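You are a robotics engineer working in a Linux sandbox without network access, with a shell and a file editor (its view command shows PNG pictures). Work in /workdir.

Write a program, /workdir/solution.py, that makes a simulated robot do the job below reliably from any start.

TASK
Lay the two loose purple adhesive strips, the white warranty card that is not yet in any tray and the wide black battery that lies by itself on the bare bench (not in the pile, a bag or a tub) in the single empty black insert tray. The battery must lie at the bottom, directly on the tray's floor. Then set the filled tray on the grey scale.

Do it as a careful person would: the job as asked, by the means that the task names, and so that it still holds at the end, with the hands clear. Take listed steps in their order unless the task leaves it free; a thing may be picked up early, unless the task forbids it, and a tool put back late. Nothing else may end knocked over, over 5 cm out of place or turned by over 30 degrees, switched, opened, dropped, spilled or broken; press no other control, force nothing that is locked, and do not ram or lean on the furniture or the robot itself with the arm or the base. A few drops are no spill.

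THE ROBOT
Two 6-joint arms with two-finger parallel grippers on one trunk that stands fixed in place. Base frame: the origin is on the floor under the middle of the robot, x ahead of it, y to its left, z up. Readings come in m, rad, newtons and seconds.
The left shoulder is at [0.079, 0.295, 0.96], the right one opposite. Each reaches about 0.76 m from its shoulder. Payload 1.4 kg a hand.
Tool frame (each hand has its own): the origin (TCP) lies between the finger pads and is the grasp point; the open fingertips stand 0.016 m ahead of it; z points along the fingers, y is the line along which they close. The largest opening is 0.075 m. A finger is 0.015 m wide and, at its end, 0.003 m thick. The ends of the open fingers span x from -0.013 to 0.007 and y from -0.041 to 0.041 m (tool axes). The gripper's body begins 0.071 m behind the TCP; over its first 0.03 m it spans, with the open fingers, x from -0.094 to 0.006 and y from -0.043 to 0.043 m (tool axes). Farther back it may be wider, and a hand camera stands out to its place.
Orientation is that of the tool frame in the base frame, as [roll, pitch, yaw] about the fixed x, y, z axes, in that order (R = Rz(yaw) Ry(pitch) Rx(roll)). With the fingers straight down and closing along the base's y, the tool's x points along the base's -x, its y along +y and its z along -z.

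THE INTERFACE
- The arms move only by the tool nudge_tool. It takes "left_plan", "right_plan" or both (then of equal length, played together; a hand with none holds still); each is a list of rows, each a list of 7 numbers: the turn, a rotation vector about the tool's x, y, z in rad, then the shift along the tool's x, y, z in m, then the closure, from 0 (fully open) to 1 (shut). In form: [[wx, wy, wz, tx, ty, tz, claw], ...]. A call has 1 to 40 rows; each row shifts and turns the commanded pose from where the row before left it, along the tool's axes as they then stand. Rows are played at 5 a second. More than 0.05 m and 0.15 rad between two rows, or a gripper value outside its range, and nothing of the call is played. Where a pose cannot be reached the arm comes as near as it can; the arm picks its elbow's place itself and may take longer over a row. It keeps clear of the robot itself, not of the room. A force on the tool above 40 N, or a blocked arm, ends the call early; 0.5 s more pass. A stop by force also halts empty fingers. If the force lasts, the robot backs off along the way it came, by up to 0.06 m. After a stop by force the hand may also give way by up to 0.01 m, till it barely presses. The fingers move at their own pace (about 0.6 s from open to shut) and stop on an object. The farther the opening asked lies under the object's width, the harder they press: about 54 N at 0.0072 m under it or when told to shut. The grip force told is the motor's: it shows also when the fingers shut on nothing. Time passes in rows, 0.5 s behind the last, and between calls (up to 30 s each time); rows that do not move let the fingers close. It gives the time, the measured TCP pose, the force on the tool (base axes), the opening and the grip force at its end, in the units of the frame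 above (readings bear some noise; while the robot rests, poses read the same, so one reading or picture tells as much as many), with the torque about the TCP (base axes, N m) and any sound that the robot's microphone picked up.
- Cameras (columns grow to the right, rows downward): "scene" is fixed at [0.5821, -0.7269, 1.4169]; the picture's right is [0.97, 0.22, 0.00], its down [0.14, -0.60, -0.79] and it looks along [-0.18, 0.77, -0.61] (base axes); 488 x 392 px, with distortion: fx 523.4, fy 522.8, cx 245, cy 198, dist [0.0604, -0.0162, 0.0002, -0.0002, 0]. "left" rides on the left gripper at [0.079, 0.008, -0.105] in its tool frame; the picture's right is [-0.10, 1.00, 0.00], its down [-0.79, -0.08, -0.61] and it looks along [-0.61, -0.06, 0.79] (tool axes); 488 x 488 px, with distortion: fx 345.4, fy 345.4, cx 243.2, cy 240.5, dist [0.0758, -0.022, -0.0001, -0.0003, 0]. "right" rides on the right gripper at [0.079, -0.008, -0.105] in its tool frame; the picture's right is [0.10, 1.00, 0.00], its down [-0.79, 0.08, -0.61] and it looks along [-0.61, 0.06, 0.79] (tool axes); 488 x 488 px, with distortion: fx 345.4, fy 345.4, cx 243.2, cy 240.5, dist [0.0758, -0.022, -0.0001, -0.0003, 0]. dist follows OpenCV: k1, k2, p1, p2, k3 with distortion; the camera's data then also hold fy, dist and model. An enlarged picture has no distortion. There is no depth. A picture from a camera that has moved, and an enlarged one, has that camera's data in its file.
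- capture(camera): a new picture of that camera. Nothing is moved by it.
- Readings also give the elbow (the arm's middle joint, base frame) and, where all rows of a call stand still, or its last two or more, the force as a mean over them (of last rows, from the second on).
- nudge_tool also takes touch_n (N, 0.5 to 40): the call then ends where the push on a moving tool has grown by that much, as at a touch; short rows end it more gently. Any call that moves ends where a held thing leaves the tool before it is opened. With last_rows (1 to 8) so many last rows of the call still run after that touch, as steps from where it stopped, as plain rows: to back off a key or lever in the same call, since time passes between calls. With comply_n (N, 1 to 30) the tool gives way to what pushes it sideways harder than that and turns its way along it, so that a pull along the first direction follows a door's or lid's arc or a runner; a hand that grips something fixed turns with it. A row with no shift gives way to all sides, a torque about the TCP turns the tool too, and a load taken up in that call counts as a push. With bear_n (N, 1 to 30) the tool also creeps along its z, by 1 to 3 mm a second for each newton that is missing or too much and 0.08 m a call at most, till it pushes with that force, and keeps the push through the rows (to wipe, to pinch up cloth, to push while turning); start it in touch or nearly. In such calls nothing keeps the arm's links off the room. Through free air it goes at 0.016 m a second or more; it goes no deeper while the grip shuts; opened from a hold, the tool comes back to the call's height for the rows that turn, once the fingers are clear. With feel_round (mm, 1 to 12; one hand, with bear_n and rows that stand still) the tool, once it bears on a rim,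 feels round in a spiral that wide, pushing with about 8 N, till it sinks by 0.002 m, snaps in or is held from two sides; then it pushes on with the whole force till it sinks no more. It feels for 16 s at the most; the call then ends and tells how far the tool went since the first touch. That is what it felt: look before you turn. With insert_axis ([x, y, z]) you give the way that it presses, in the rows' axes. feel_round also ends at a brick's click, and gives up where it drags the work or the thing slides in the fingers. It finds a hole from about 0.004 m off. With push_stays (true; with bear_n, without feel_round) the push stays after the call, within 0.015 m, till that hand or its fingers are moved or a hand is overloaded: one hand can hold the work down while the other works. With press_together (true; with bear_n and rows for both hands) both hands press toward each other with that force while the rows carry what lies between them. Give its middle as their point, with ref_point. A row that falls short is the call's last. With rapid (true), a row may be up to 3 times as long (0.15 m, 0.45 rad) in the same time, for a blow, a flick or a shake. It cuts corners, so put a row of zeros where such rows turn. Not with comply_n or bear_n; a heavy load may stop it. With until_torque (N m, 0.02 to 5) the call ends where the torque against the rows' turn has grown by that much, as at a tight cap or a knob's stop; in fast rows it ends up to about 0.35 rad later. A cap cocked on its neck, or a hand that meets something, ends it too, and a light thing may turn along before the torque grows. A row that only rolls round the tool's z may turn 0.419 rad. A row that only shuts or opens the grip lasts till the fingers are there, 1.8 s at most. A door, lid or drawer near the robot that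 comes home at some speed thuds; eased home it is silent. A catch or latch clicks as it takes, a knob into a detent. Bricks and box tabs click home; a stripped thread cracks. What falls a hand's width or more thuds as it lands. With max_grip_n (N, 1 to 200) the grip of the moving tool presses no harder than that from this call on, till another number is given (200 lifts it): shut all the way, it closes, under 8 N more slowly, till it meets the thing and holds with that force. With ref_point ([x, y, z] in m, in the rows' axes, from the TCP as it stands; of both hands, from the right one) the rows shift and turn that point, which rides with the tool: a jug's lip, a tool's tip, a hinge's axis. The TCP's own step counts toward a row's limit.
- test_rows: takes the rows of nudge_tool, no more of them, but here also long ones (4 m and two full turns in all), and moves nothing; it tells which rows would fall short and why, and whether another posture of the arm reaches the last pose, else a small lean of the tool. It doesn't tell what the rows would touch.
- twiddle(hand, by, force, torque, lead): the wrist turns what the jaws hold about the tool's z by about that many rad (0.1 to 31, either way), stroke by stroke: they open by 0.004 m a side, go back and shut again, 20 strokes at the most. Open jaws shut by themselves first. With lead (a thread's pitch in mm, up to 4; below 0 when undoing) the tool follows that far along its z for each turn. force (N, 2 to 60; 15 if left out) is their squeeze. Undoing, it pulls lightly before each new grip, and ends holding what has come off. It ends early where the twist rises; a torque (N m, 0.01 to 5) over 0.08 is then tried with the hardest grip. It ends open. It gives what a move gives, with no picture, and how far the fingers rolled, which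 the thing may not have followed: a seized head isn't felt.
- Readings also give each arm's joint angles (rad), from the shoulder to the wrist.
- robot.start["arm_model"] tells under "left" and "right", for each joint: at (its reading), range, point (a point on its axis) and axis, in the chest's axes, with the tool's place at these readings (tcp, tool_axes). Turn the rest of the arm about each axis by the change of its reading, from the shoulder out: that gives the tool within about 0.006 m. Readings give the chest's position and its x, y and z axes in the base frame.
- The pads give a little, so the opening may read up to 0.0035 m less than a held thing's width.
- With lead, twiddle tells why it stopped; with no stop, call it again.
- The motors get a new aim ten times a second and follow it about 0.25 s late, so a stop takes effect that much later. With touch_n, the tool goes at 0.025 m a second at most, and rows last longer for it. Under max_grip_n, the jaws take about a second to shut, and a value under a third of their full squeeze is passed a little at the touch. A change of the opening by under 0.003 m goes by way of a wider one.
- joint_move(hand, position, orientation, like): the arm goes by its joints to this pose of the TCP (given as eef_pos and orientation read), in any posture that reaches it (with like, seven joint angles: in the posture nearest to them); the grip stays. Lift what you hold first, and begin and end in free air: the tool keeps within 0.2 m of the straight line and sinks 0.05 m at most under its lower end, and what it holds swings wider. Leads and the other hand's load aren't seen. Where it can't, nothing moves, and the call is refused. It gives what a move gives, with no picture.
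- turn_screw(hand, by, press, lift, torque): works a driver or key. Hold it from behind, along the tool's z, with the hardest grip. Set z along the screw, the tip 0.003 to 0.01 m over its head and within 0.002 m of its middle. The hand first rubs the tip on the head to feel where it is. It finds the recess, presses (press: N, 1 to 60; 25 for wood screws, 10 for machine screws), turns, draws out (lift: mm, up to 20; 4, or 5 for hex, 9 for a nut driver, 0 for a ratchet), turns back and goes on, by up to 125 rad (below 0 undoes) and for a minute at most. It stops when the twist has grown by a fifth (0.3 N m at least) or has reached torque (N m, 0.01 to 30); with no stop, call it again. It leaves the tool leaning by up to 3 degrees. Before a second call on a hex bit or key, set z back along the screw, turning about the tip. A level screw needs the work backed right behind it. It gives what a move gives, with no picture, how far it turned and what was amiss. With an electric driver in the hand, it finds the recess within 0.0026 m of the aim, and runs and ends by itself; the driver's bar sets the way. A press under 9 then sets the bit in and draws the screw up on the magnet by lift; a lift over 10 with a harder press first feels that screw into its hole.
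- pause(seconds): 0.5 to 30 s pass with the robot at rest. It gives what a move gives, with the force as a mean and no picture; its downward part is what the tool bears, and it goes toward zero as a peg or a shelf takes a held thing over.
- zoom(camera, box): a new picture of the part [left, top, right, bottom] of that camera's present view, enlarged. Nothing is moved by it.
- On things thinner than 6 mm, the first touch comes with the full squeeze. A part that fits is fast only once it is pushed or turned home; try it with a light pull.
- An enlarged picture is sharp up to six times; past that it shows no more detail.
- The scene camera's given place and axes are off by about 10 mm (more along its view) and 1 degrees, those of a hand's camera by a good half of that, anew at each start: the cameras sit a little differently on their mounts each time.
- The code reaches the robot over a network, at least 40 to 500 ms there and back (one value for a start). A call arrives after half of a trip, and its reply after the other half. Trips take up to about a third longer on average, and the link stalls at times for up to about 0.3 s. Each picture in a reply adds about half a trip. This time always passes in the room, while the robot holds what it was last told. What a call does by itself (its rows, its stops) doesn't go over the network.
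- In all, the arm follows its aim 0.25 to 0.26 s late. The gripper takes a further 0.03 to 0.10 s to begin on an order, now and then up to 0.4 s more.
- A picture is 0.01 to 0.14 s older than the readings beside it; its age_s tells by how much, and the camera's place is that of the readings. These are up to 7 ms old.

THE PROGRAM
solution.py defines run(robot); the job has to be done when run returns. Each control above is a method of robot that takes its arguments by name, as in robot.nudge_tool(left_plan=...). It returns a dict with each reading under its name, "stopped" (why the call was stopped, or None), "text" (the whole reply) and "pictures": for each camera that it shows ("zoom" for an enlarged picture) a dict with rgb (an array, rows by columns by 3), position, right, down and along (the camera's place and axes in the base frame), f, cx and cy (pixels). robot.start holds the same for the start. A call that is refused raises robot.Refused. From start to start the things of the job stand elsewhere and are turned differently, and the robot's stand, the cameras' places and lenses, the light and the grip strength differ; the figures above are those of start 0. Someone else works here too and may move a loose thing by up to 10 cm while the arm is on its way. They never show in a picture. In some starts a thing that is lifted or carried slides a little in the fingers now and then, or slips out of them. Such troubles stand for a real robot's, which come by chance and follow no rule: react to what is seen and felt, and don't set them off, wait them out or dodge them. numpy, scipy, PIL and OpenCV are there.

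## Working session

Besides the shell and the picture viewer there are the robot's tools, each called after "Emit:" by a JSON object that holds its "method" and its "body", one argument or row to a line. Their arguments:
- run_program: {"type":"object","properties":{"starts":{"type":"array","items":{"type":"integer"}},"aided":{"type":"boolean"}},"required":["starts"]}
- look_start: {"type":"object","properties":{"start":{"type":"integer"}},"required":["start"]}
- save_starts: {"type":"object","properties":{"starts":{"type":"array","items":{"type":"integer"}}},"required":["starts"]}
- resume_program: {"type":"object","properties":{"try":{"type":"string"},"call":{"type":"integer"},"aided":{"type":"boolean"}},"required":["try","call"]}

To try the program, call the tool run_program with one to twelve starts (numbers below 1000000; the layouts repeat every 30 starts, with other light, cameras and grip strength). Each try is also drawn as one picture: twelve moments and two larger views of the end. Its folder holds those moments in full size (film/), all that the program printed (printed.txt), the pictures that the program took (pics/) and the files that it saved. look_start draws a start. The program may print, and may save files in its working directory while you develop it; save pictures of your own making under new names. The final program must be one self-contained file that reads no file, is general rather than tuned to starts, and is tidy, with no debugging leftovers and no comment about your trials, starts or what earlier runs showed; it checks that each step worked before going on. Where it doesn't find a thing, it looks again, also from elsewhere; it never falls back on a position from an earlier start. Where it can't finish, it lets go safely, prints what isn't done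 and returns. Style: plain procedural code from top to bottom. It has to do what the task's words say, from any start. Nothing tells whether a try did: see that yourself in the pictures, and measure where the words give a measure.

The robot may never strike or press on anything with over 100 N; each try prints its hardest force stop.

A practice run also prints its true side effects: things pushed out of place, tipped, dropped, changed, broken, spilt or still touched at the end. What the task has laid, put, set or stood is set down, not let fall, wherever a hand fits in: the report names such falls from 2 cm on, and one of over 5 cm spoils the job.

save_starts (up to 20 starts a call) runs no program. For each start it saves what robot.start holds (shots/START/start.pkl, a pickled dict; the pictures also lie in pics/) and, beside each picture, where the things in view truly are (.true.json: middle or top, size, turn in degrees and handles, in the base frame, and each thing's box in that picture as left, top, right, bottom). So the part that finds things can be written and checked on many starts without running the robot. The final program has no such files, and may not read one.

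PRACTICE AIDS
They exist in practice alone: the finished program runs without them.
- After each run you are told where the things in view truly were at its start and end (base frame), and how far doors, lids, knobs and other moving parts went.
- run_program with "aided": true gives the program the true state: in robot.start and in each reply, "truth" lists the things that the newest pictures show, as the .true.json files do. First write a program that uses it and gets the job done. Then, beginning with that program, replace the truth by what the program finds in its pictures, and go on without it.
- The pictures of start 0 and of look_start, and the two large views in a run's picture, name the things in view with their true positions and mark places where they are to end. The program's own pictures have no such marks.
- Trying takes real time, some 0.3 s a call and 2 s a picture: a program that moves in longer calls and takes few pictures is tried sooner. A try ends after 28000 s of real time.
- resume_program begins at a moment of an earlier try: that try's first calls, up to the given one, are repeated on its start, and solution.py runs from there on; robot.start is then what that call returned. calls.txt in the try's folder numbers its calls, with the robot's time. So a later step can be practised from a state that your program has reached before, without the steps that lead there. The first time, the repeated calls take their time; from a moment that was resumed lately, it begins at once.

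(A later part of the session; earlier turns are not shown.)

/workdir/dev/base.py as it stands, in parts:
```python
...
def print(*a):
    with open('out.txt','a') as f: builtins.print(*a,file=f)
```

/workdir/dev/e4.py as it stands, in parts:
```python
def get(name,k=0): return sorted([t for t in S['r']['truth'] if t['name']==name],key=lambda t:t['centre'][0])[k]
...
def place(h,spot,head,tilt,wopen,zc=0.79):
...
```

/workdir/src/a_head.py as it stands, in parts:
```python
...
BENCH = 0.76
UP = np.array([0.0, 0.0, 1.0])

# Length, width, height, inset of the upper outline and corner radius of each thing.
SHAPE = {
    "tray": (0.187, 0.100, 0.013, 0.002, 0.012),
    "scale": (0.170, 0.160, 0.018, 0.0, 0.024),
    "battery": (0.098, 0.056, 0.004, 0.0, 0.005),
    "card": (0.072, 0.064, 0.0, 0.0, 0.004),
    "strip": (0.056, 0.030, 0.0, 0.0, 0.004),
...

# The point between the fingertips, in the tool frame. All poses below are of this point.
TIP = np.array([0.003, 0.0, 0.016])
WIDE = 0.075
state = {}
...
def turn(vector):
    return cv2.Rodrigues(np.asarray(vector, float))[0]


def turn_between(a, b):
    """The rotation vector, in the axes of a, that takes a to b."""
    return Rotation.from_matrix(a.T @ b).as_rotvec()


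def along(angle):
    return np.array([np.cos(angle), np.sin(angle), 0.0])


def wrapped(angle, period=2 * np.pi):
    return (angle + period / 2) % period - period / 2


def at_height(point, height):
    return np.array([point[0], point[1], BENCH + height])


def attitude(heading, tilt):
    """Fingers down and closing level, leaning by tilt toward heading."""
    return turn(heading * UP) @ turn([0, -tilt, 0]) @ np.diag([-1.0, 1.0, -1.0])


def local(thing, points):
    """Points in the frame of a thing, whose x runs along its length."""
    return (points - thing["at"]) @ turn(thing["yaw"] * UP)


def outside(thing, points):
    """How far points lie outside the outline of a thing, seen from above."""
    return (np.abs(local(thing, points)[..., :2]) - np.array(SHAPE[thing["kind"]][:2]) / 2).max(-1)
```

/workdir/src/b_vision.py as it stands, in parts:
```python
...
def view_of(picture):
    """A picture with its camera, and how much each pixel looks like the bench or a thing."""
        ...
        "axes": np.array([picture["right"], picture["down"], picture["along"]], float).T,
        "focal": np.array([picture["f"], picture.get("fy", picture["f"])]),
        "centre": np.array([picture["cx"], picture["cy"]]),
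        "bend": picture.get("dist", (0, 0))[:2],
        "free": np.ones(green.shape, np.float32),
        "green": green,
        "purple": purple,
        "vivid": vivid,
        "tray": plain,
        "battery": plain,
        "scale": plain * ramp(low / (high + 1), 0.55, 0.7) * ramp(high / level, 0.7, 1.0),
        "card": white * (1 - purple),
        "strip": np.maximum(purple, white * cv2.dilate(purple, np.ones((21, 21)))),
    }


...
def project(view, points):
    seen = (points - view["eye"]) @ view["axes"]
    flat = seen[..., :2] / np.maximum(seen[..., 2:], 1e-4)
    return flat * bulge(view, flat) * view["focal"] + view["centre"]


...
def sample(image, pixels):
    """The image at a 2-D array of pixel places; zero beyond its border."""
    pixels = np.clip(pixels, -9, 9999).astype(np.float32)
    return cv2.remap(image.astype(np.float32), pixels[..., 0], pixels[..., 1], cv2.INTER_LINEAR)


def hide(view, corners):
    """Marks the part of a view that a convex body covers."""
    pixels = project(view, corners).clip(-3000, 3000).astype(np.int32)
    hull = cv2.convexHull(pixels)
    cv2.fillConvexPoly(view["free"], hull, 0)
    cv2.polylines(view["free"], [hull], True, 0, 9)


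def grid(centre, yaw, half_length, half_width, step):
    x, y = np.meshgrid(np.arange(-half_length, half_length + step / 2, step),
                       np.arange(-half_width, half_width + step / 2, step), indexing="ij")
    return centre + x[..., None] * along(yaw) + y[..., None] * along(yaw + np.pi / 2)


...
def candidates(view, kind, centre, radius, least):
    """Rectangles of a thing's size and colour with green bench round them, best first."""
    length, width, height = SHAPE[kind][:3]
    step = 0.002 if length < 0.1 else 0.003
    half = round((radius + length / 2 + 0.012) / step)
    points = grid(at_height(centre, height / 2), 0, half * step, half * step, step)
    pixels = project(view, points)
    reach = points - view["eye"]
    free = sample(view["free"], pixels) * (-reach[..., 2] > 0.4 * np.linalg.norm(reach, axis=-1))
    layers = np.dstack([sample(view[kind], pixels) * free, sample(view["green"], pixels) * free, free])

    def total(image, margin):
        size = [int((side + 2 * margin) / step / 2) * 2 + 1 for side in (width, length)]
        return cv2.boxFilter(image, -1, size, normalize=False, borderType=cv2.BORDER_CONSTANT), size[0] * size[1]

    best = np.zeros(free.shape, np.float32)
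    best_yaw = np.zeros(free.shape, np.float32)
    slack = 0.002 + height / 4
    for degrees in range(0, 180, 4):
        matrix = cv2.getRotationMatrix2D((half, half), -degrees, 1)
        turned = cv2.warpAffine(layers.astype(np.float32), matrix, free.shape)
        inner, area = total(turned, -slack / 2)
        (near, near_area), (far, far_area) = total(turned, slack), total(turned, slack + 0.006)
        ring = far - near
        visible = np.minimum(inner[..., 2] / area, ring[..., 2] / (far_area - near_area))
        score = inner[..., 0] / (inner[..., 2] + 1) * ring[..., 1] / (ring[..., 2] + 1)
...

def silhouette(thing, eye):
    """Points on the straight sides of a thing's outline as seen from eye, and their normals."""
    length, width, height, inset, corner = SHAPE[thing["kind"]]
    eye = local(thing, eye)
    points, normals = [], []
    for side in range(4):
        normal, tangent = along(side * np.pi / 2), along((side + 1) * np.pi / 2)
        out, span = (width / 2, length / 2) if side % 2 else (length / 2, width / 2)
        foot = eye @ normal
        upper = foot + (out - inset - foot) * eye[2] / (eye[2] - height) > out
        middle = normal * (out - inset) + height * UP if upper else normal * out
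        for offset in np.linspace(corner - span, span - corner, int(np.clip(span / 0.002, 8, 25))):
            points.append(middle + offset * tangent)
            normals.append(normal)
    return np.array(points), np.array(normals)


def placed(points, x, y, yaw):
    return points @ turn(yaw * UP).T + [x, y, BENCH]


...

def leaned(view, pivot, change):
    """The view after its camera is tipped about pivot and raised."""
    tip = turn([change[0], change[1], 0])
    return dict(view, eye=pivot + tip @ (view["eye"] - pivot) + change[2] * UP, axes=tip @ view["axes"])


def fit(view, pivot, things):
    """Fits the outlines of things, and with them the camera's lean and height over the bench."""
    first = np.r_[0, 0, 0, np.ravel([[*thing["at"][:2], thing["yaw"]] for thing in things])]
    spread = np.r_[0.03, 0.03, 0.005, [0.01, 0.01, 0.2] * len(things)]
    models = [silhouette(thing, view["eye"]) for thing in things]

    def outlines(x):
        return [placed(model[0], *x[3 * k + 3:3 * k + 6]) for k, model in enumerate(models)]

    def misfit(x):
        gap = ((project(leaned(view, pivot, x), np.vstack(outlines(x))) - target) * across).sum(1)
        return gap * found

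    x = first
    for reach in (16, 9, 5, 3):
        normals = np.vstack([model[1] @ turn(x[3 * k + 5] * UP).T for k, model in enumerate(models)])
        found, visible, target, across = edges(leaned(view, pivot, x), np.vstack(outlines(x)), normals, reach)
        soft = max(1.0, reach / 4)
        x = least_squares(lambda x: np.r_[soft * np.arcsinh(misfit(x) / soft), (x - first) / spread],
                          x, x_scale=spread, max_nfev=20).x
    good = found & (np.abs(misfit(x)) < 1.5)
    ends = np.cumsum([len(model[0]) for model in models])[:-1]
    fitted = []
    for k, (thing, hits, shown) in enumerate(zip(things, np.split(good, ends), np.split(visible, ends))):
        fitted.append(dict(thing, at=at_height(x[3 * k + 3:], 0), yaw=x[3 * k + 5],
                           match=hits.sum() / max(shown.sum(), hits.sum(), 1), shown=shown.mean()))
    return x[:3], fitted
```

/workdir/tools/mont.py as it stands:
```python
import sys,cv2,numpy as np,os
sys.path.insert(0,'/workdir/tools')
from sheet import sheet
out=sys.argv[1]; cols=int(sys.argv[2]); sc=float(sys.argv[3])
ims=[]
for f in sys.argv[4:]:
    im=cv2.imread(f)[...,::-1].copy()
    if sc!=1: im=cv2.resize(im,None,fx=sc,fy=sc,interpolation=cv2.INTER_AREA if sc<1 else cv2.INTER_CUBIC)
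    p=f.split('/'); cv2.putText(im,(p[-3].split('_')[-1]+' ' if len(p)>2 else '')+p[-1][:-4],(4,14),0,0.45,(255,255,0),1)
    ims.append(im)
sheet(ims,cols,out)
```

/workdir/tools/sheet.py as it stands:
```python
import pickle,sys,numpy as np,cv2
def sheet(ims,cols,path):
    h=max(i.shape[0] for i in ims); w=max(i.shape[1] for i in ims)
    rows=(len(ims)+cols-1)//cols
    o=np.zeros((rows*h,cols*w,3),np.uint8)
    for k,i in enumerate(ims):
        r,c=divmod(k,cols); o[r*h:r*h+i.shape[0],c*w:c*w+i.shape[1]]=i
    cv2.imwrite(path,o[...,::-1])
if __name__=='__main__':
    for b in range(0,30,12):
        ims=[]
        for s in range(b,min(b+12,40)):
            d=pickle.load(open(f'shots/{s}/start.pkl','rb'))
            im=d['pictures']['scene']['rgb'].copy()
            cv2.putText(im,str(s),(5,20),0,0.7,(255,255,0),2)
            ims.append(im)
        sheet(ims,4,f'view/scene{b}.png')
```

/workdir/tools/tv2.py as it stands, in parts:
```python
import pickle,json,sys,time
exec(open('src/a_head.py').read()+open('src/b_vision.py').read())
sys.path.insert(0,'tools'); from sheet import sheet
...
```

View /workdir/view/m.png

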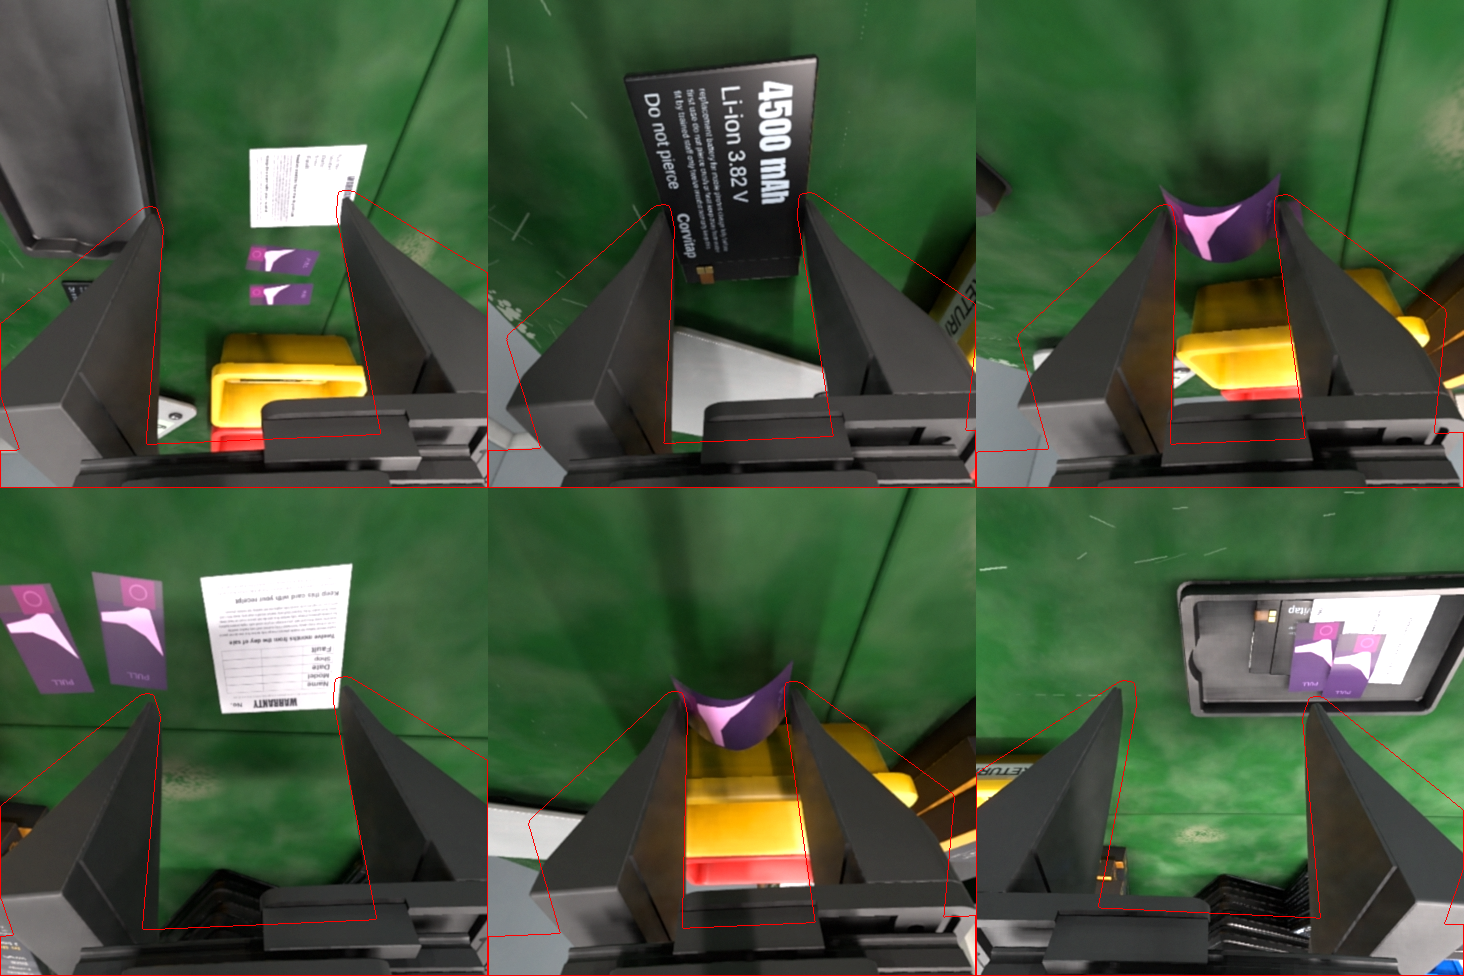

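```bash
cd /workdir && cat > src/c_arm.py <<'EOF'
# ---------------------------------------------------------------- arms

def foot(hand):
    return np.array([0.06, 0.3 if hand == "left" else -0.3, 0.96])


def bearing(hand, point):
    offset = point - foot(hand)
    return np.arctan2(offset[1], offset[0])


def joints_for(hand, tip, axes):
    """The six joint angles for a pose, and how far they stay from their limits."""
    upper, fore, wrist = 0.264, 0.2522, 0.074
    reach = tip - axes @ (TIP + [0.0438, 0, 0.1664]) - foot(hand)
    yaw = np.arctan2(reach[1], reach[0])
    rest = turn(-yaw * UP) @ axes @ turn([0, -np.pi / 2, 0])
    pitch = np.arctan2(-rest[2, 0], rest[0, 0])
    side = np.arcsin(np.clip(rest[1, 0], -1, 1))
    roll = np.arctan2(-rest[1, 2], rest[1, 1])
    out = np.hypot(reach[0], reach[1]) - 0.02 - wrist * np.cos(pitch)
    down = -reach[2] - wrist * np.sin(pitch)
    elbow = np.arccos(np.clip((out ** 2 + down ** 2 - upper ** 2 - fore ** 2) / (2 * upper * fore), -1, 1))
    shoulder = np.arctan2(down, out) - np.arctan2(fore * np.sin(elbow), upper + fore * np.cos(elbow))
    bend = pitch - shoulder - elbow
    margin = min(elbow - 0.3, 2.7 - elbow, 1.536 - abs(bend - 0.24), 1.4 - abs(side), 2.05 - abs(roll))
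    return np.array([yaw, shoulder, elbow, bend, side, roll]), margin


def reachable(hand, spot, heading, tilt, top=0.04):
    """Whether the hand can work at spot and above it, with some room for corrections."""
    axes = attitude(heading, tilt)
    ahead = 0.008 * along(bearing(hand, spot))
    return all(joints_for(hand, spot + ahead + rise * UP, axes)[1] > 0.08 for rise in (-0.02, top))


def reading(hand, name):
    return np.array(state["reply"][f"{hand}_{name}"])


def read_pose(hand):
    axes = Rotation.from_euler("xyz", reading(hand, "orientation")).as_matrix()
    return reading(hand, "eef_pos") + axes @ TIP, axes


def pose(hand):
    """The reading, corrected by the lean and sag that the hand's camera has measured."""
    tip, axes = read_pose(hand)
    return tip + state[hand]["sag"] * UP, axes @ state[hand]["lean"]


def send(hand, rows, **options):
    state["reply"] = state["robot"].nudge_tool(**{hand + "_plan": np.array(rows).tolist()}, **options)
    return state["reply"]["stopped"]


def claw(opening):
    return float(np.clip(1 - opening / WIDE, 0, 1))


def follow(hand, path, **options):
    """Moves by the steps of a path of poses. The steps add to the last command, so that
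    a path from the measured pose also makes up for what the soft joints trail behind."""
    frames = [(tip - axes @ state[hand]["lean"].T @ TIP, axes @ state[hand]["lean"].T) for tip, axes in path]
    rows = [[*turn_between(a, b), *(a.T @ (q - p)), claw(state[hand]["opening"])]
            for (p, a), (q, b) in zip(frames, frames[1:])]
    for first in range(0, len(rows), 40):
        stopped = send(hand, rows[first:first + 40], **options)
        if stopped:
            return stopped
    return None


def heading_of(hand, tip, axes):
    """The heading of a pose, counted from the arm's direction as the wrist turns."""
    ahead = bearing(hand, tip)
    return ahead + wrapped(np.arctan2(-axes[0, 1], axes[1, 1]) - ahead)


def straight(hand, start, end, step):
    (p, a), (q, b) = start, end
    swing = heading_of(hand, q, b) - heading_of(hand, p, a)
    rest = turn_between(turn(swing * UP) @ a, b)
    angle = abs(swing) + np.linalg.norm(rest)
    count = int(max(np.linalg.norm(q - p) / step, angle / min(0.12, 5 * step))) + 1
    return [(p + s * (q - p), turn(s * swing * UP) @ a @ turn(s * rest)) for s in np.linspace(0, 1, count + 1)]


def go(hand, tip, axes, within=0.003, step=0.02):
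    """Goes straight to a pose and corrects what is left. Tells whether it got there."""
    for _ in range(5):
        stopped = follow(hand, straight(hand, pose(hand), (tip, axes), step))
        now, held = pose(hand)
        miss = np.linalg.norm(now - tip) + 0.05 * np.linalg.norm(turn_between(held, axes))
        if miss < within or stopped and "held thing" not in stopped:
            break
    return miss < within + 0.004


def rise(hand, height, step=0.01):
    """Goes straight up to a height over the bench, if the fingertips are under it."""
    tip, axes = pose(hand)
    if tip[2] < BENCH + height - 0.004:
        go(hand, at_height(tip, height), axes, 0.008, step)


def grip(hand, opening, step=WIDE):
    """Brings the fingers to an opening, by steps of the given size."""
    state[hand]["opening"] = opening
    for _ in range(3):
        now = float(reading(hand, "opening"))
        widths = np.linspace(now, opening, int(abs(opening - now) / step) + 2)[1:]
        if not send(hand, [[0] * 6 + [claw(width)] for width in (*widths, opening)]):
            break


def yielding(hand, force):
    """The shift and turn that the command needs for the soft joints to press down with force."""
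    tip, axes = read_pose(hand)
    angles = joints_for(hand, tip, axes)[0]
    steps = [(tip + 1e-5 * d[:3], turn(1e-5 * d[3:]) @ axes) for d in np.eye(6)]
    jacobian = np.linalg.pinv(np.array([joints_for(hand, *p)[0] - angles for p in steps]).T / 1e-5, 1e-3)
    change = jacobian @ (-force * jacobian[2] / [130, 130, 130, 60, 20, 20])
    return change[:3], change[3:]


def bear(hand, force, roll=np.zeros(3)):
    """Adds to the force with which the fingertips press down, and may roll them as well."""
    shift, twist = yielding(hand, force)
    tip, axes = pose(hand)
    follow(hand, [(tip + s * shift, turn(s * (twist + roll)) @ axes) for s in np.linspace(0, 1, 4)])


def pressure(hand):
    return float(reading(hand, "contact_force")[2])


def press_evenly(hand, force, heading):
    """Presses the open fingertips on the bench and rolls till both bear alike."""
    step, last = np.radians(1.0), 0
    for _ in range(12):
        now = pressure(hand)
        uneven = along(heading) @ reading(hand, "moment") / now / 0.039 if now > 0.6 * force else 0
        if now > force - 1.5 and abs(uneven) < 0.4:
            break
        if uneven * last < 0:
            step *= 0.6
        last = uneven or last
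        bear(hand, np.clip(force - now, -3, 6), along(heading) * step * np.clip(uneven, -1, 1))


def touch_down(hand, force):
    """Lowers what the hand holds till it rests."""
    for _ in range(6):
        if pressure(hand) > force:
            return
        bear(hand, 3)


def ease_off(hand):
    if pressure(hand) > 2:
        bear(hand, -pressure(hand))


EOF
cat > src/d_look.py <<'EOF'
# ---------------------------------------------------------------- looking

def hand_view(hand):
    """A new picture from the hand's camera, with the gripper's own outline marked."""
    view = view_of(state["robot"].capture(camera=hand)["pictures"][hand])
    if state[hand]["mount"] is None:
        return view
    tip, axes = pose(hand)
    view["eye"], view["axes"] = tip + axes @ state[hand]["mount"][0], axes @ state[hand]["mount"][1]
    half = float(reading(hand, "opening")) / 2
    finger = np.array([[0.001, 0, 0], [0.001, 0.003, 0], [-0.008, 0, 0], [-0.008, 0.003, 0],
                       [-0.045, -0.004, -0.075], [0.003, 0, -0.07], [0.003, 0.026, -0.06], [-0.04, 0.03, -0.075]])
    for side in (-1, 1):
        hide(view, tip + (finger + [0, half, 0]) * [1, side, 1] @ axes.T)
    body = [[x, y, z] for x in (-0.1, 0.003) for y in (-0.07, 0.07) for z in (-0.077, -0.11)]
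    hide(view, tip + np.array(body) @ axes.T)
    return view


def fingertip(excess, pixel):
    """The point of the dark wedge near pixel, in an image of how green each pixel has been."""
    left, top = int(pixel[0]) - 50, int(pixel[1]) - 45
    patch = cv2.resize(excess[top:top + 110, left:left + 100], None, fx=4, fy=4)
    finger, bench = np.percentile(patch[-40:], 15), np.median(patch[:80])
    dark = cv2.morphologyEx((patch < finger + 0.42 * (bench - finger)).astype(np.uint8),
                            cv2.MORPH_OPEN, np.ones((5, 5)))
    count, labels = cv2.connectedComponents(dark)
    if bench - finger < 14 or count < 2:
        return None
    rows, columns = np.nonzero(labels == np.bincount(labels[-1], minlength=count)[1:].argmax() + 1)
    point = rows.min()
    if not 20 < point < 380 or np.ptp(columns[rows < point + 16]) > 60 or np.ptp(columns[rows < point + 60]) > 120:
        return None
    return np.array([left + columns[rows < point + 12].mean() / 4 - 0.4, top + point / 4 - 0.5])


def learn_mount(hand, views):
    """Works out where the camera sits on the hand from where it sees the open fingertips."""
    tip, axes = read_pose(hand)
    view = views[-1]
    excess = np.max([cv2.GaussianBlur(v["rgb"][..., 1] - v["rgb"][..., ::2].max(-1), (0, 0), 0.9) for v in views], 0)
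    nominal = np.array([[0, -0.039, 0], [0, 0.039, 0]])
    pixels = [fingertip(excess, pixel) for pixel in project(view, tip + nominal @ axes.T)]
    if pixels[0] is None or pixels[1] is None:
        return
    rays = np.array([ray(view, pixel) for pixel in pixels]) @ axes
    eye = axes.T @ (view["eye"] - tip)
    middle = rays.mean(0)
    x = least_squares(lambda x: (eye + rays * x[4:, None] - x[:3] - nominal @ turn(x[3] * middle).T).ravel(),
                      [0, 0, 0, 0, 0.14, 0.14]).x
    if np.linalg.norm(x[:3]) < 0.025 and abs(x[3]) < 0.06:
        back = turn(-x[3] * middle)
        state[hand]["mount"] = back @ (eye - x[:3]), back @ axes.T @ view["axes"]


def look(hand, kinds=tuple(SHAPE), view=None):
    """Finds the things that lie on the bench in the hand camera's view, and corrects the
    hand's lean and sag by them. Returns the corrected view and the things."""
    view = hand_view(hand) if view is None else view
    tip, axes = pose(hand)
    radius = 0.06 + tip[2] - BENCH
    things = []
    for kind in kinds:
        for thing in candidates(view, kind, tip, radius + SHAPE[kind][0] / 2, LEAST[kind]):
            if all(outside(other, thing["at"]) > 0 for other in things):
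                things.append(thing)
    while things:
        change, fitted = fit(view, tip, things)
        worst = min(range(len(things)), key=lambda k: fitted[k]["match"])
        if fitted[worst]["match"] > 0.6:
            state[hand]["lean"] = read_pose(hand)[1].T @ turn([*change[:2], 0]) @ axes
            state[hand]["sag"] += change[2]
            return leaned(view, tip, change), fitted
        del things[worst]
    return view, []


EOF
python3 - <<'EOF'
s=open('/workdir/src/a_head.py').read()
s=s.replace('''
# The point between''','''# How well a patch of a picture must match a thing to count as one.
LEAST = {"tray": 0.72, "scale": 0.6, "battery": 0.75, "card": 0.65, "strip": 0.5}

# The point between''')
open('/workdir/src/a_head.py','w').write(s)
EOF
cat > tools/tv3.py <<'EOF'
import pickle,json,sys,time
exec(''.join(open(f'src/{f}.py').read() for f in('a_head','b_vision','c_arm','d_look')))
np.set_printoptions(precision=1,suppress=True,linewidth=200)
NAME={'insert tray':'tray','check scale':'scale','wide battery':'battery','warranty card':'card','adhesive strip':'strip'}
class Fake:
    def capture(self,camera): return {'pictures':{camera:self.pic}}
rb=Fake(); state['robot']=rb
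for run in sys.argv[1:]:
    L=pickle.load(open(f'runs/{run}/log.pkl','rb'))
    for h in('left','right'): state[h]=dict(mount=None,lean=np.eye(3),sag=0.0)
    V={'left':[],'right':[]}
    for i,l in enumerate(L):
        h=l['cam']
        if h=='scene' or 'dist' not in l['pic']: continue
        rb.pic=l['pic']; state['reply']=l['state']
        if state[h]['mount'] is None:
            V[h].append(hand_view(h))
            if len(V[h])>1: learn_mount(h,V[h])
            tip,ax=read_pose(h); raw=ax.T@(V[h][-1]['eye']-tip)
            if state[h]['mount'] is None: continue
            print('mount',(raw-state[h]['mount'][0]+TIP)*1000)
        tip,ax=read_pose(h); stale=np.linalg.norm(ax.T@(np.array(l['pic']['position'])-tip)-raw)
        t0=time.time(); v,T=look(h); out=[]
        for t in T:
            tr=[q for q in l['truth'] if NAME.get(q['name'])==t['kind']]
            e=min([(t['at'][:2]-q['centre'][:2])*1000 for q in tr] or [np.array([99,99])],key=np.linalg.norm)
            out.append(f"{t['kind'][:4]} s{t['score']:.2f} m{t['match']:.2f} v{t['shown']:.1f} e{e[0]:.0f},{e[1]:.0f}")
        print(i,l['tag'][:5],f"h{(tip[2]-BENCH)*1000:.0f} st{stale*1000:.1f} {time.time()-t0:.1f}s",np.degrees(Rotation.from_matrix(state[h]['lean']).as_rotvec()),f"sag {state[h]['sag']*1000:.1f}",' | '.join(out))
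EOF
python3 tools/tv3.py 012_start7 010_start27 011_start7; grep true runs/010_start27/out.txt; grep mount runs/010_start27/out.txt
```

```text
mount [ 6.8  1.4 13.8]
1  h85 st0.0 0.5s [ 0.2 -0.4 -0. ] sag 0.8 tray s0.89 m0.79 v0.3 e11,-16 | card s0.98 m1.00 v0.9 e2,-9 | stri s0.96 m1.00 v1.0 e-2,-13 | stri s0.95 m1.00 v1.0 e-4,-16
2  h85 st0.0 0.5s [ 0.2 -0.4 -0. ] sag 0.7 tray s0.90 m1.00 v0.3 e-3,1 | card s0.98 m1.00 v0.9 e2,-9 | stri s0.96 m1.00 v1.0 e-4,-16 | stri s0.95 m1.00 v1.0 e-2,-13
3 low h40 st0.5 0.3s [-0.3 -1.4  0.1] sag 2.2 batt s0.98 m0.99 v1.0 e6,-8
4 held h21 st0.3 0.3s [-0.3 -1.4  0.1] sag 2.2 
5 over h28 st0.6 0.3s [-0.1  0.1  0. ] sag 1.5 tray s0.93 m0.98 v0.5 e4,-5
6 relea h4 st0.2 0.2s [-0.2  0.4 -0. ] sag 1.7 tray s0.87 m0.98 v0.5 e4,-3
7 after h39 st0.7 0.3s [-0.2  0.1  0. ] sag 2.2 tray s0.94 m0.98 v0.5 e4,-4
8 low h41 st1.3 0.3s [-0.3 -0.5  0. ] sag 0.7 card s0.98 m1.00 v0.9 e-0,2 | stri s0.95 m1.00 v1.0 e-4,-1 | stri s0.94 m1.00 v0.9 e-6,-4
9 held h27 st1.0 0.4s [-0.6 -0.9  0. ] sag 0.5 stri s0.97 m1.00 v1.0 e-6,-3 | stri s0.53 m1.00 v0.3 e-8,-6
10 over h30 st0.3 0.3s [-0.8  0.1  0. ] sag 2.0 tray s0.90 m1.00 v0.5 e3,-4
11 relea h6 st0.4 0.2s [-0.8 -0.2  0. ] sag 2.9 tray s0.91 m1.00 v0.5 e3,-4
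12 after h47 st0.2 0.3s [-0.5 -0.   0. ] sag 2.2 tray s0.94 m1.00 v0.6 e2,-4
13 low h44 st1.1 0.3s [ 0.4  0.1 -0.3] sag 0.1 stri s0.98 m0.98 v1.0 e4,-6 | stri s0.97 m0.98 v1.0 e2,-9
14 held h24 st0.3 0.4s [ 0.4  0.1 -0.3] sag 0.1 
15 over h30 st0.4 0.3s [ 0.4  0.1 -0.3] sag 0.1 
16 relea h8 st0.5 0.2s [ 0.4  0.1 -0.3] sag 0.1 
17 after h47 st0.9 0.3s [ 0.7  0.1 -0.4] sag 0.1 tray s0.81 m0.96 v0.5 e5,-5
18 low h49 st0.5 0.3s [ 0.8  0.5 -0.4] sag -0.9 stri s0.98 m0.98 v1.0 e5,-4
19 held h29 st0.3 0.3s [ 0.8  0.5 -0.4] sag -0.9 
20 over h30 st0.5 0.3s [ 0.8  0.5 -0.4] sag -0.9 
21 relea h8 st0.3 0.2s [ 0.8  0.5 -0.4] sag -0.9 
22 after h46 st0.2 0.3s [ 1.1  0.2 -0.5] sag 0.4 tray s0.75 m0.98 v0.6 e2,-5
23  h46 st0.2 0.3s [ 1.2  0.2 -0.6] sag 0.4 tray s0.75 m0.98 v0.6 e2,-5
mount [ 6.9 -2.6  9.4]
26  h115 st0.0 0.5s [0. 0. 0.] sag 0.0 
mount [-5.  -3.3 22.9]
3 low h32 st0.0 0.3s [-1.   1.7  0.8] sag -5.3 stri s0.95 m1.00 v1.0 e1,-9 | stri s0.87 m0.98 v1.0 e2,-8
4 low h56 st0.7 0.3s [-0.9  1.8  0.7] sag -5.6 stri s0.97 m0.98 v1.0 e3,-4 | stri s0.93 m0.96 v0.6 e1,-6
5 low h28 st0.3 0.3s [-0.8  1.8  0.6] sag -6.1 stri s0.98 m0.95 v1.0 e2,-8 | stri s0.98 m0.98 v1.0 e1,-9
6 low h55 st0.4 0.3s [-0.5  1.6  0.5] sag -4.0 stri s0.97 m0.98 v1.0 e2,-5 | stri s0.95 m0.98 v1.0 e4,-4
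7 low h22 st0.5 0.3s [-0.4  1.5  0.4] sag -4.0 batt s0.77 m0.69 v0.6 e17,222 | stri s0.97 m0.95 v1.0 e2,-7 | stri s0.96 m0.98 v1.0 e4,-7
8 low h46 st1.5 0.3s [-1.   0.9  0.5] sag -2.2 card s0.98 m1.00 v1.0 e4,1 | stri s0.95 m0.93 v1.0 e6,4 | stri s0.94 m1.00 v0.7 e8,4
9 low h45 st1.1 0.4s [-0.9  1.   0.5] sag -1.5 card s0.99 m1.00 v1.0 e5,-1 | stri s0.96 m0.95 v1.0 e6,1 | stri s0.71 m0.94 v0.4 e7,2
mount [ 7.1 -2.3  9.7]
4  h37 st0.0 0.3s [0. 0. 0.] sag 0.0 
6  h39 st1.5 0.4s [-4.9  0.3  2.7] sag -1.5 batt s0.93 m0.98 v0.7 e-1,25
8  h73 st0.8 0.4s [-1.   3.7  2.8] sag 0.9 tray s0.75 m0.95 v0.8 e-4,25 | batt s0.94 m1.00 v0.6 e7,32
9  h73 st0.7 0.4s [-1.   3.6  2.7] sag 0.8 tray s0.87 m0.97 v0.8 e-4,25 | batt s0.94 m1.00 v0.6 e7,32
10  h124 st0.9 0.6s [ 1.2 10.   2.2] sag 11.4 scal s0.74 m0.81 v0.9 e0,3
11  h68 st1.5 0.4s [ 1.2 10.   2.2] sag 11.4 
  true : n=168 r=0.34 rot [1.7972 1.0936 2.1872] tip off [ 0.5989  4.5992 -0.8649]
  true low: n=103 r=0.26 rot [-0.3522  1.7017  2.0032] tip off [-0.8917  7.7239 -4.6978]
  true low: n=86 r=0.40 rot [-0.1072  0.8348  1.5149] tip off [-1.6232  3.5917 -5.4349]
  true low: n=126 r=0.37 rot [0.0622 1.6332 1.5683] tip off [-0.8041  7.9452 -5.635 ]
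  true low: n=169 r=0.46 rot [0.5849 1.1136 1.7917] tip off [-1.0353  4.018  -4.4002]
  true low: n=167 r=0.29 rot [0.6018 1.3935 1.7466] tip off [-0.4736  6.75   -5.1084]
  true low: n=132 r=0.25 rot [-0.6067  1.412   2.6162] tip off [-5.109  -1.0028 -1.8968]
  true low: n=123 r=0.18 rot [-1.2638  1.7249  2.1701] tip off [-3.8019  1.3467 -0.9337]
mount [-6.1414 -3.1921 23.2523] 0.699646135996554
```

```bash
cd /workdir && python3 - <<'EOF'
import sys,cv2,numpy as np
sys.path.insert(0,'tools'); from sheet import sheet
r=lambda f:cv2.imread('runs/011_start7/pics/'+f)[...,::-1]
a=cv2.resize(r('002_zoom.png'),None,fx=1.6,fy=1.6,interpolation=cv2.INTER_CUBIC)
b=cv2.resize(r('021_right.png')[:270,60:400],None,fx=2.3,fy=2.3,interpolation=cv2.INTER_CUBIC)
sheet([a,b],2,'view/m.png')
EOF
```

```text
(no output)
```

View /workdir/view/m.png

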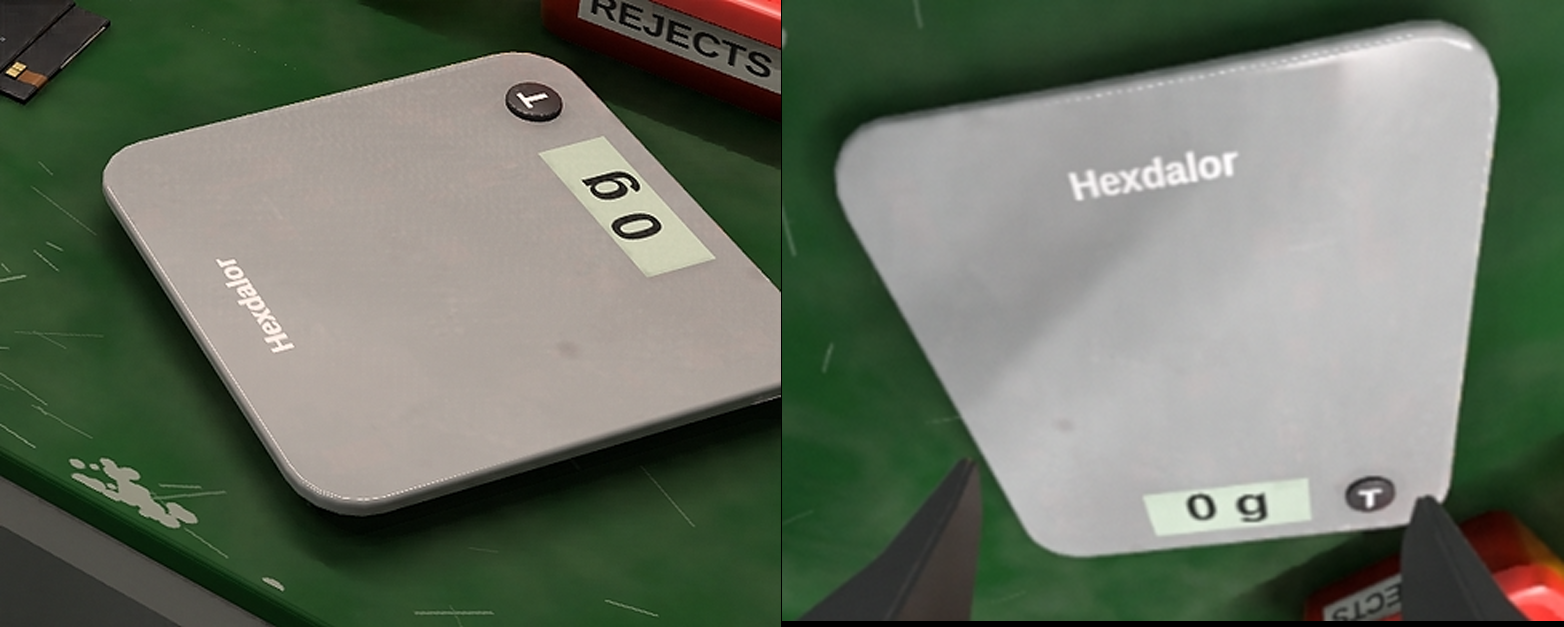

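```bash
cd /workdir && python3 - <<'EOF'
s=open('src/a_head.py').read()
a=s.index('# Length, width'); b=s.index('# How well')
s=s[:a]+'''# Of each thing: length, width, height of its top, height of its lower edge, corner radius.
SHAPE = {
    "tray": (0.187, 0.100, 0.013, 0.0, 0.012),
    "scale": (0.170, 0.160, 0.018, 0.013, 0.024),
    "battery": (0.098, 0.056, 0.004, 0.0, 0.005),
    "card": (0.072, 0.064, 0.0, 0.0, 0.004),
    "strip": (0.056, 0.030, 0.0, 0.0, 0.004),
}
FLANGE = 0.002  # by which the tray's foot stands out beyond its walls
BUTTON = np.array([0.063, 0.0514, 0.018])  # the scale's tare button, in the scale's frame

'''+s[b:]
s=s.replace('''def outside(thing''','''def placed(thing, points):
    """Points of a thing's own frame in the base frame."""
    return thing["at"] + np.asarray(points) @ turn(thing["yaw"] * UP).T


def outside(thing''')
open('src/a_head.py','w').write(s)

s=open('src/b_vision.py').read()
s=s.replace('''"tray": plain,''','''"tray": 1 - green - vivid,''')
s=s.replace('''grid(at_height(centre, height / 2), 0''','''grid(at_height(centre, (height + under) / 2), 0''').replace("length, width, height = SHAPE[kind][:3]","length, width, height, under, _ = SHAPE[kind]")
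s=s.replace("slack = 0.002 + height / 4","slack = 0.002 + length / 60")
a=s.index('def silhouette'); b=s.index('def leaned')
s=s[:a]+'''def face_button(view, scale):
    """Turns a sighting of the scale by quarter turns till its dark button is in its place."""
    def darkness(thing):
        pixels = project(view, grid(placed(thing, BUTTON), thing["yaw"], 0.012, 0.012, 0.001))
        light = sample(view["rgb"][..., 1], pixels)
        dark = (light < 0.65 * np.percentile(light, 85)) * (1 - sample(view["green"], pixels))
        return dark.mean() * (sample(view["free"], pixels).min() > 0.5)

    turns = sorted((dict(scale, yaw=scale["yaw"] + k * np.pi / 2) for k in range(4)), key=darkness)
    return dict(turns[-1], button=darkness(turns[-1]) > 0.12 + darkness(turns[-2]))


def silhouette(thing, eye):
    """Points on the straight sides of a thing's outline as seen from eye, and their normals."""
    length, width, height, under, corner = SHAPE[thing["kind"]]
    inset = FLANGE if thing["kind"] == "tray" else 0
    eye = local(thing, eye)
    points, normals = [], []
    for side in range(4):
        normal, tangent = along(side * np.pi / 2), along((side + 1) * np.pi / 2)
        out, span = (width / 2, length / 2) if side % 2 else (length / 2, width / 2)
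        upper = (out - inset - eye @ normal) / (eye[2] - height) > (out - eye @ normal) / (eye[2] - under)
        middle = normal * (out - inset) + height * UP if upper else normal * out + under * UP
        for offset in np.linspace(corner - span, span - corner, int(np.clip(span / 0.002, 8, 25))):
            points.append(middle + offset * tangent)
            normals.append(normal)
    return np.array(points), np.array(normals)


def edges(view, thing, model, reach):
    """Searches across a thing's outline for the place where its colour ends. Gives for each
    point whether that was found, whether it is in view, its pixel and the way across."""
    points, normals = model
    pixels = project(view, placed(thing, points))
    tangent = project(view, placed(thing, points + 1e-3 * np.cross(normals, UP))) - pixels
    across = tangent[:, ::-1] * [1, -1] / (np.linalg.norm(tangent, axis=1, keepdims=True) + 1e-9)
    across *= np.sign(((project(view, placed(thing, points + 1e-3 * normals)) - pixels) * across).sum(1))[:, None]
    steps = np.arange(-reach - 4, reach + 4.1, 0.5)
    lines = pixels[:, None] + steps[:, None] * across[:, None]
    window = np.lib.stride_tricks.sliding_window_view
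    alike = window(sample(view[thing["kind"]], lines), 17, axis=1)
    free = window(sample(view["free"], lines), 17, axis=1).min(-1) > 0.99
    fall = (alike[..., :7].mean(-1) - alike[..., 10:].mean(-1)) * free
    best = (fall - 0.3 * np.abs(steps[8:-8]) / reach).argmax(1)
    rows = np.arange(len(points))
    piece = window(sample(view["rgb"], lines), 17, axis=1)[rows, best]
    inner, change = piece[..., :3].mean(-1), piece[..., -3:].mean(-1) - piece[..., :3].mean(-1)
    mix = np.einsum("nck,nc->nk", piece - inner[..., None], change) / ((change ** 2).sum(1)[:, None] + 1e-6)
    offset = steps[best + 8] + 0.5 * (8.5 - mix.clip(0, 1).sum(1))
    return fall[rows, best] > 0.45, free[:, free.shape[1] // 2], pixels + offset[:, None] * across, across


'''+s[b:s.index('def fit')]+'''def fit(view, pivot, things):
    """Fits the outlines of things, and with them the camera's lean and height over the bench."""
    first = np.r_[0, 0, 0, np.ravel([[*thing["at"][:2], thing["yaw"]] for thing in things])]
    spread = np.r_[0.03, 0.03, 0.005, [0.01, 0.01, 0.2] * len(things)]
    models = [silhouette(thing, view["eye"]) for thing in things]

    def moved(x):
        return [dict(thing, at=at_height(own, 0), yaw=own[2]) for thing, own in zip(things, x[3:].reshape(-1, 3))]

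    def gaps(x):
        camera = leaned(view, pivot, x)
        return [((project(camera, placed(thing, model[0])) - pixels) * across).sum(1) * found
                for thing, model, (found, _, pixels, across) in zip(moved(x), models, seen)]

    def misfit(x):
        soft = max(1.0, reach / 4)
        return np.r_[soft * np.arcsinh(np.concatenate(gaps(x)) / soft), (x - first) / spread]

    x = first
    for reach in (16, 9, 5, 3):
        seen = [edges(leaned(view, pivot, x), thing, model, reach) for thing, model in zip(moved(x), models)]
        x = least_squares(misfit, x, x_scale=spread, max_nfev=20).x
    fitted = moved(x)
    for thing, gap, (found, shown, _, _) in zip(fitted, gaps(x), seen):
        thing["match"] = (found & shown & (np.abs(gap) < 1.5)).sum() / max(shown.sum(), 12)
        thing["shown"] = shown.mean()
    return x[:3], fitted


'''
open('src/b_vision.py','w').write(s)

s=open('src/d_look.py').read()
s=s.replace('''    things = []
    for kind in kinds:
        for thing in candidates(view, kind, tip, radius + SHAPE[kind][0] / 2, LEAST[kind]):
            if all(outside(other, thing["at"]) > 0 for other in things):
                things.append(thing)
''','''    found = [thing for kind in kinds
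             for thing in candidates(view, kind, tip, radius + SHAPE[kind][0] / 2, LEAST[kind])]
    things = []
    for thing in sorted(found, key=lambda thing: -thing["score"]):
        if all(outside(other, thing["at"]) > 0 and outside(thing, other["at"]) > 0 for other in things):
            things.append(face_button(view, thing) if thing["kind"] == "scale" else thing)
''').replace("radius = 0.06 + tip[2] - BENCH","radius = 0.1 + tip[2] - BENCH")
open('src/d_look.py','w').write(s)
EOF
python3 tools/tv3.py 012_start7 010_start27 011_start7 | cut -c1-180; python3 tools/mont.py view/m.png 4 0.9 shots/{2,4,6,8,11,14,20,26}/pics/000_scene.png
```

```text
mount [ 6.8  1.4 13.8]
1  h85 st0.0 0.6s [ 0.3 -0.5 -0. ] sag 0.5 card s0.98 m1.00 v0.9 e2,-10 | stri s0.96 m0.93 v1.0 e-2,-14 | stri s0.95 m0.91 v1.0 e-3,-17 | tray s0.89 m0.79 v0.3 e11,-16
2  h85 st0.0 0.6s [ 0.4 -0.6 -0. ] sag 0.6 card s0.98 m1.00 v0.9 e2,-10 | stri s0.96 m0.91 v1.0 e-3,-17 | stri s0.95 m0.93 v1.0 e-1,-14 | tray s0.90 m0.97 v0.3 e-3,-0
3 low h40 st0.5 0.4s [-0.2 -1.4  0.1] sag 2.2 batt s0.98 m0.97 v1.0 e6,-8
4 held h21 st0.3 0.3s [-0.2 -1.4  0.1] sag 2.2 
5 over h28 st0.6 0.3s [-0.1  0.1  0. ] sag 1.5 tray s0.93 m0.98 v0.5 e4,-5
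6 relea h4 st0.2 0.3s [-0.2  0.3  0. ] sag 1.7 tray s0.87 m0.98 v0.5 e4,-3
7 after h39 st0.7 0.4s [-0.2  0.1  0. ] sag 2.2 tray s0.94 m0.96 v0.5 e4,-4
8 low h41 st1.3 0.4s [-0.2 -0.5  0. ] sag 0.7 card s0.98 m1.00 v0.9 e-0,2 | stri s0.96 m0.98 v1.0 e-4,-1 | stri s0.94 m1.00 v0.9 e-6,-4
9 held h27 st1.0 0.4s [-0.5 -0.8  0. ] sag 0.6 stri s0.97 m0.95 v1.0 e-6,-3 | stri s0.55 m0.93 v0.3 e-8,-6
10 over h30 st0.3 0.3s [-0.8  0.1  0. ] sag 2.0 tray s0.90 m1.00 v0.5 e3,-4
11 relea h6 st0.4 0.3s [-0.8 -0.2  0. ] sag 2.9 tray s0.91 m0.98 v0.5 e3,-4
12 after h47 st0.2 0.4s [-0.5 -0.   0. ] sag 2.2 tray s0.94 m1.00 v0.6 e2,-4
13 low h44 st1.1 0.4s [ 0.4 -0.  -0.3] sag 0.2 stri s0.98 m0.95 v1.0 e4,-6 | stri s0.97 m0.95 v1.0 e3,-9
14 held h24 st0.3 0.4s [ 0.4 -0.  -0.3] sag 0.2 
15 over h30 st0.4 0.3s [ 0.8  0.  -0.4] sag 0.2 tray s0.94 m0.87 v0.5 e5,-5
16 relea h8 st0.5 0.3s [ 0.8  0.  -0.4] sag 0.2 
17 after h47 st0.9 0.4s [ 0.7  0.1 -0.4] sag 0.1 tray s0.94 m0.96 v0.5 e5,-5
18 low h49 st0.5 0.4s [ 1.   0.5 -0.5] sag -0.8 stri s0.98 m0.98 v1.0 e5,-4
19 held h29 st0.3 0.3s [ 1.   0.5 -0.5] sag -0.8 
20 over h30 st0.5 0.4s [ 0.5  0.3 -0.3] sag 0.6 tray s0.94 m0.92 v0.5 e1,-4
21 relea h8 st0.3 0.3s [ 0.5  0.3 -0.3] sag 0.6 
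22 after h46 st0.2 0.4s [ 1.1  0.1 -0.5] sag 0.4 tray s0.95 m0.96 v0.6 e2,-6
23  h46 st0.2 0.4s [ 1.1  0.2 -0.6] sag 0.4 tray s0.95 m0.96 v0.6 e2,-5
mount [ 6.9 -2.6  9.4]
26  h115 st0.0 0.6s [0. 0. 0.] sag 0.0 
mount [-5.  -3.3 22.9]
3 low h32 st0.0 0.4s [-1.1  1.6  0.8] sag -5.2 stri s0.95 m0.98 v1.0 e1,-9 | stri s0.87 m0.95 v1.0 e2,-9
4 low h56 st0.7 0.4s [-1.   1.7  0.8] sag -5.5 stri s0.97 m0.98 v1.0 e3,-4 | stri s0.93 m0.96 v0.6 e1,-6
5 low h28 st0.3 0.3s [-0.8  1.7  0.6] sag -6.0 stri s0.99 m0.95 v1.0 e2,-8 | stri s0.98 m0.98 v1.0 e1,-9
6 low h55 st0.4 0.4s [-0.6  1.3  0.5] sag -3.9 stri s0.97 m0.98 v1.0 e2,-5 | stri s0.95 m0.95 v1.0 e4,-4
7 low h22 st0.5 0.4s [-0.5  1.2  0.5] sag -4.0 stri s0.97 m0.95 v1.0 e2,-8 | stri s0.96 m0.93 v1.0 e5,-8 | card s0.95 m1.00 v0.6 e0,-9
8 low h46 st1.5 0.4s [-0.9  0.9  0.6] sag -2.1 card s0.98 m1.00 v1.0 e4,1 | stri s0.96 m0.91 v1.0 e7,4 | stri s0.94 m0.97 v0.7 e8,4
9 low h45 st1.1 0.4s [-0.8  1.   0.5] sag -1.4 card s0.99 m1.00 v1.0 e5,-1 | stri s0.96 m0.95 v1.0 e6,1 | stri s0.71 m0.94 v0.4 e7,1
mount [ 7.1 -2.3  9.7]
4  h37 st0.0 0.3s [0. 0. 0.] sag 0.0 
6  h39 st1.5 0.4s [-4.8  0.4  2.7] sag -1.6 batt s0.93 m0.98 v0.7 e-1,25
8  h73 st0.8 0.5s [-0.9  3.6  2.7] sag 0.8 batt s0.94 m1.00 v0.6 e7,33 | tray s0.75 m0.97 v0.8 e-4,25
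9  h73 st0.7 0.5s [ 3.2 -1.7  1.4] sag -14.7 batt s0.94 m1.00 v0.5 e10,32 | tray s0.86 m0.84 v0.7 e-0,22 | batt s0.79 m0.85 v0.8 e11,286
10  h124 st0.9 0.6s [0.1 3.7 2.5] sag -4.8 scal s0.74 m1.00 v1.0 e8,6
11  h68 st1.5 0.4s [0.2 4.  2.4] sag -7.4 scal s0.81 m1.00 v0.6 e5,5
```

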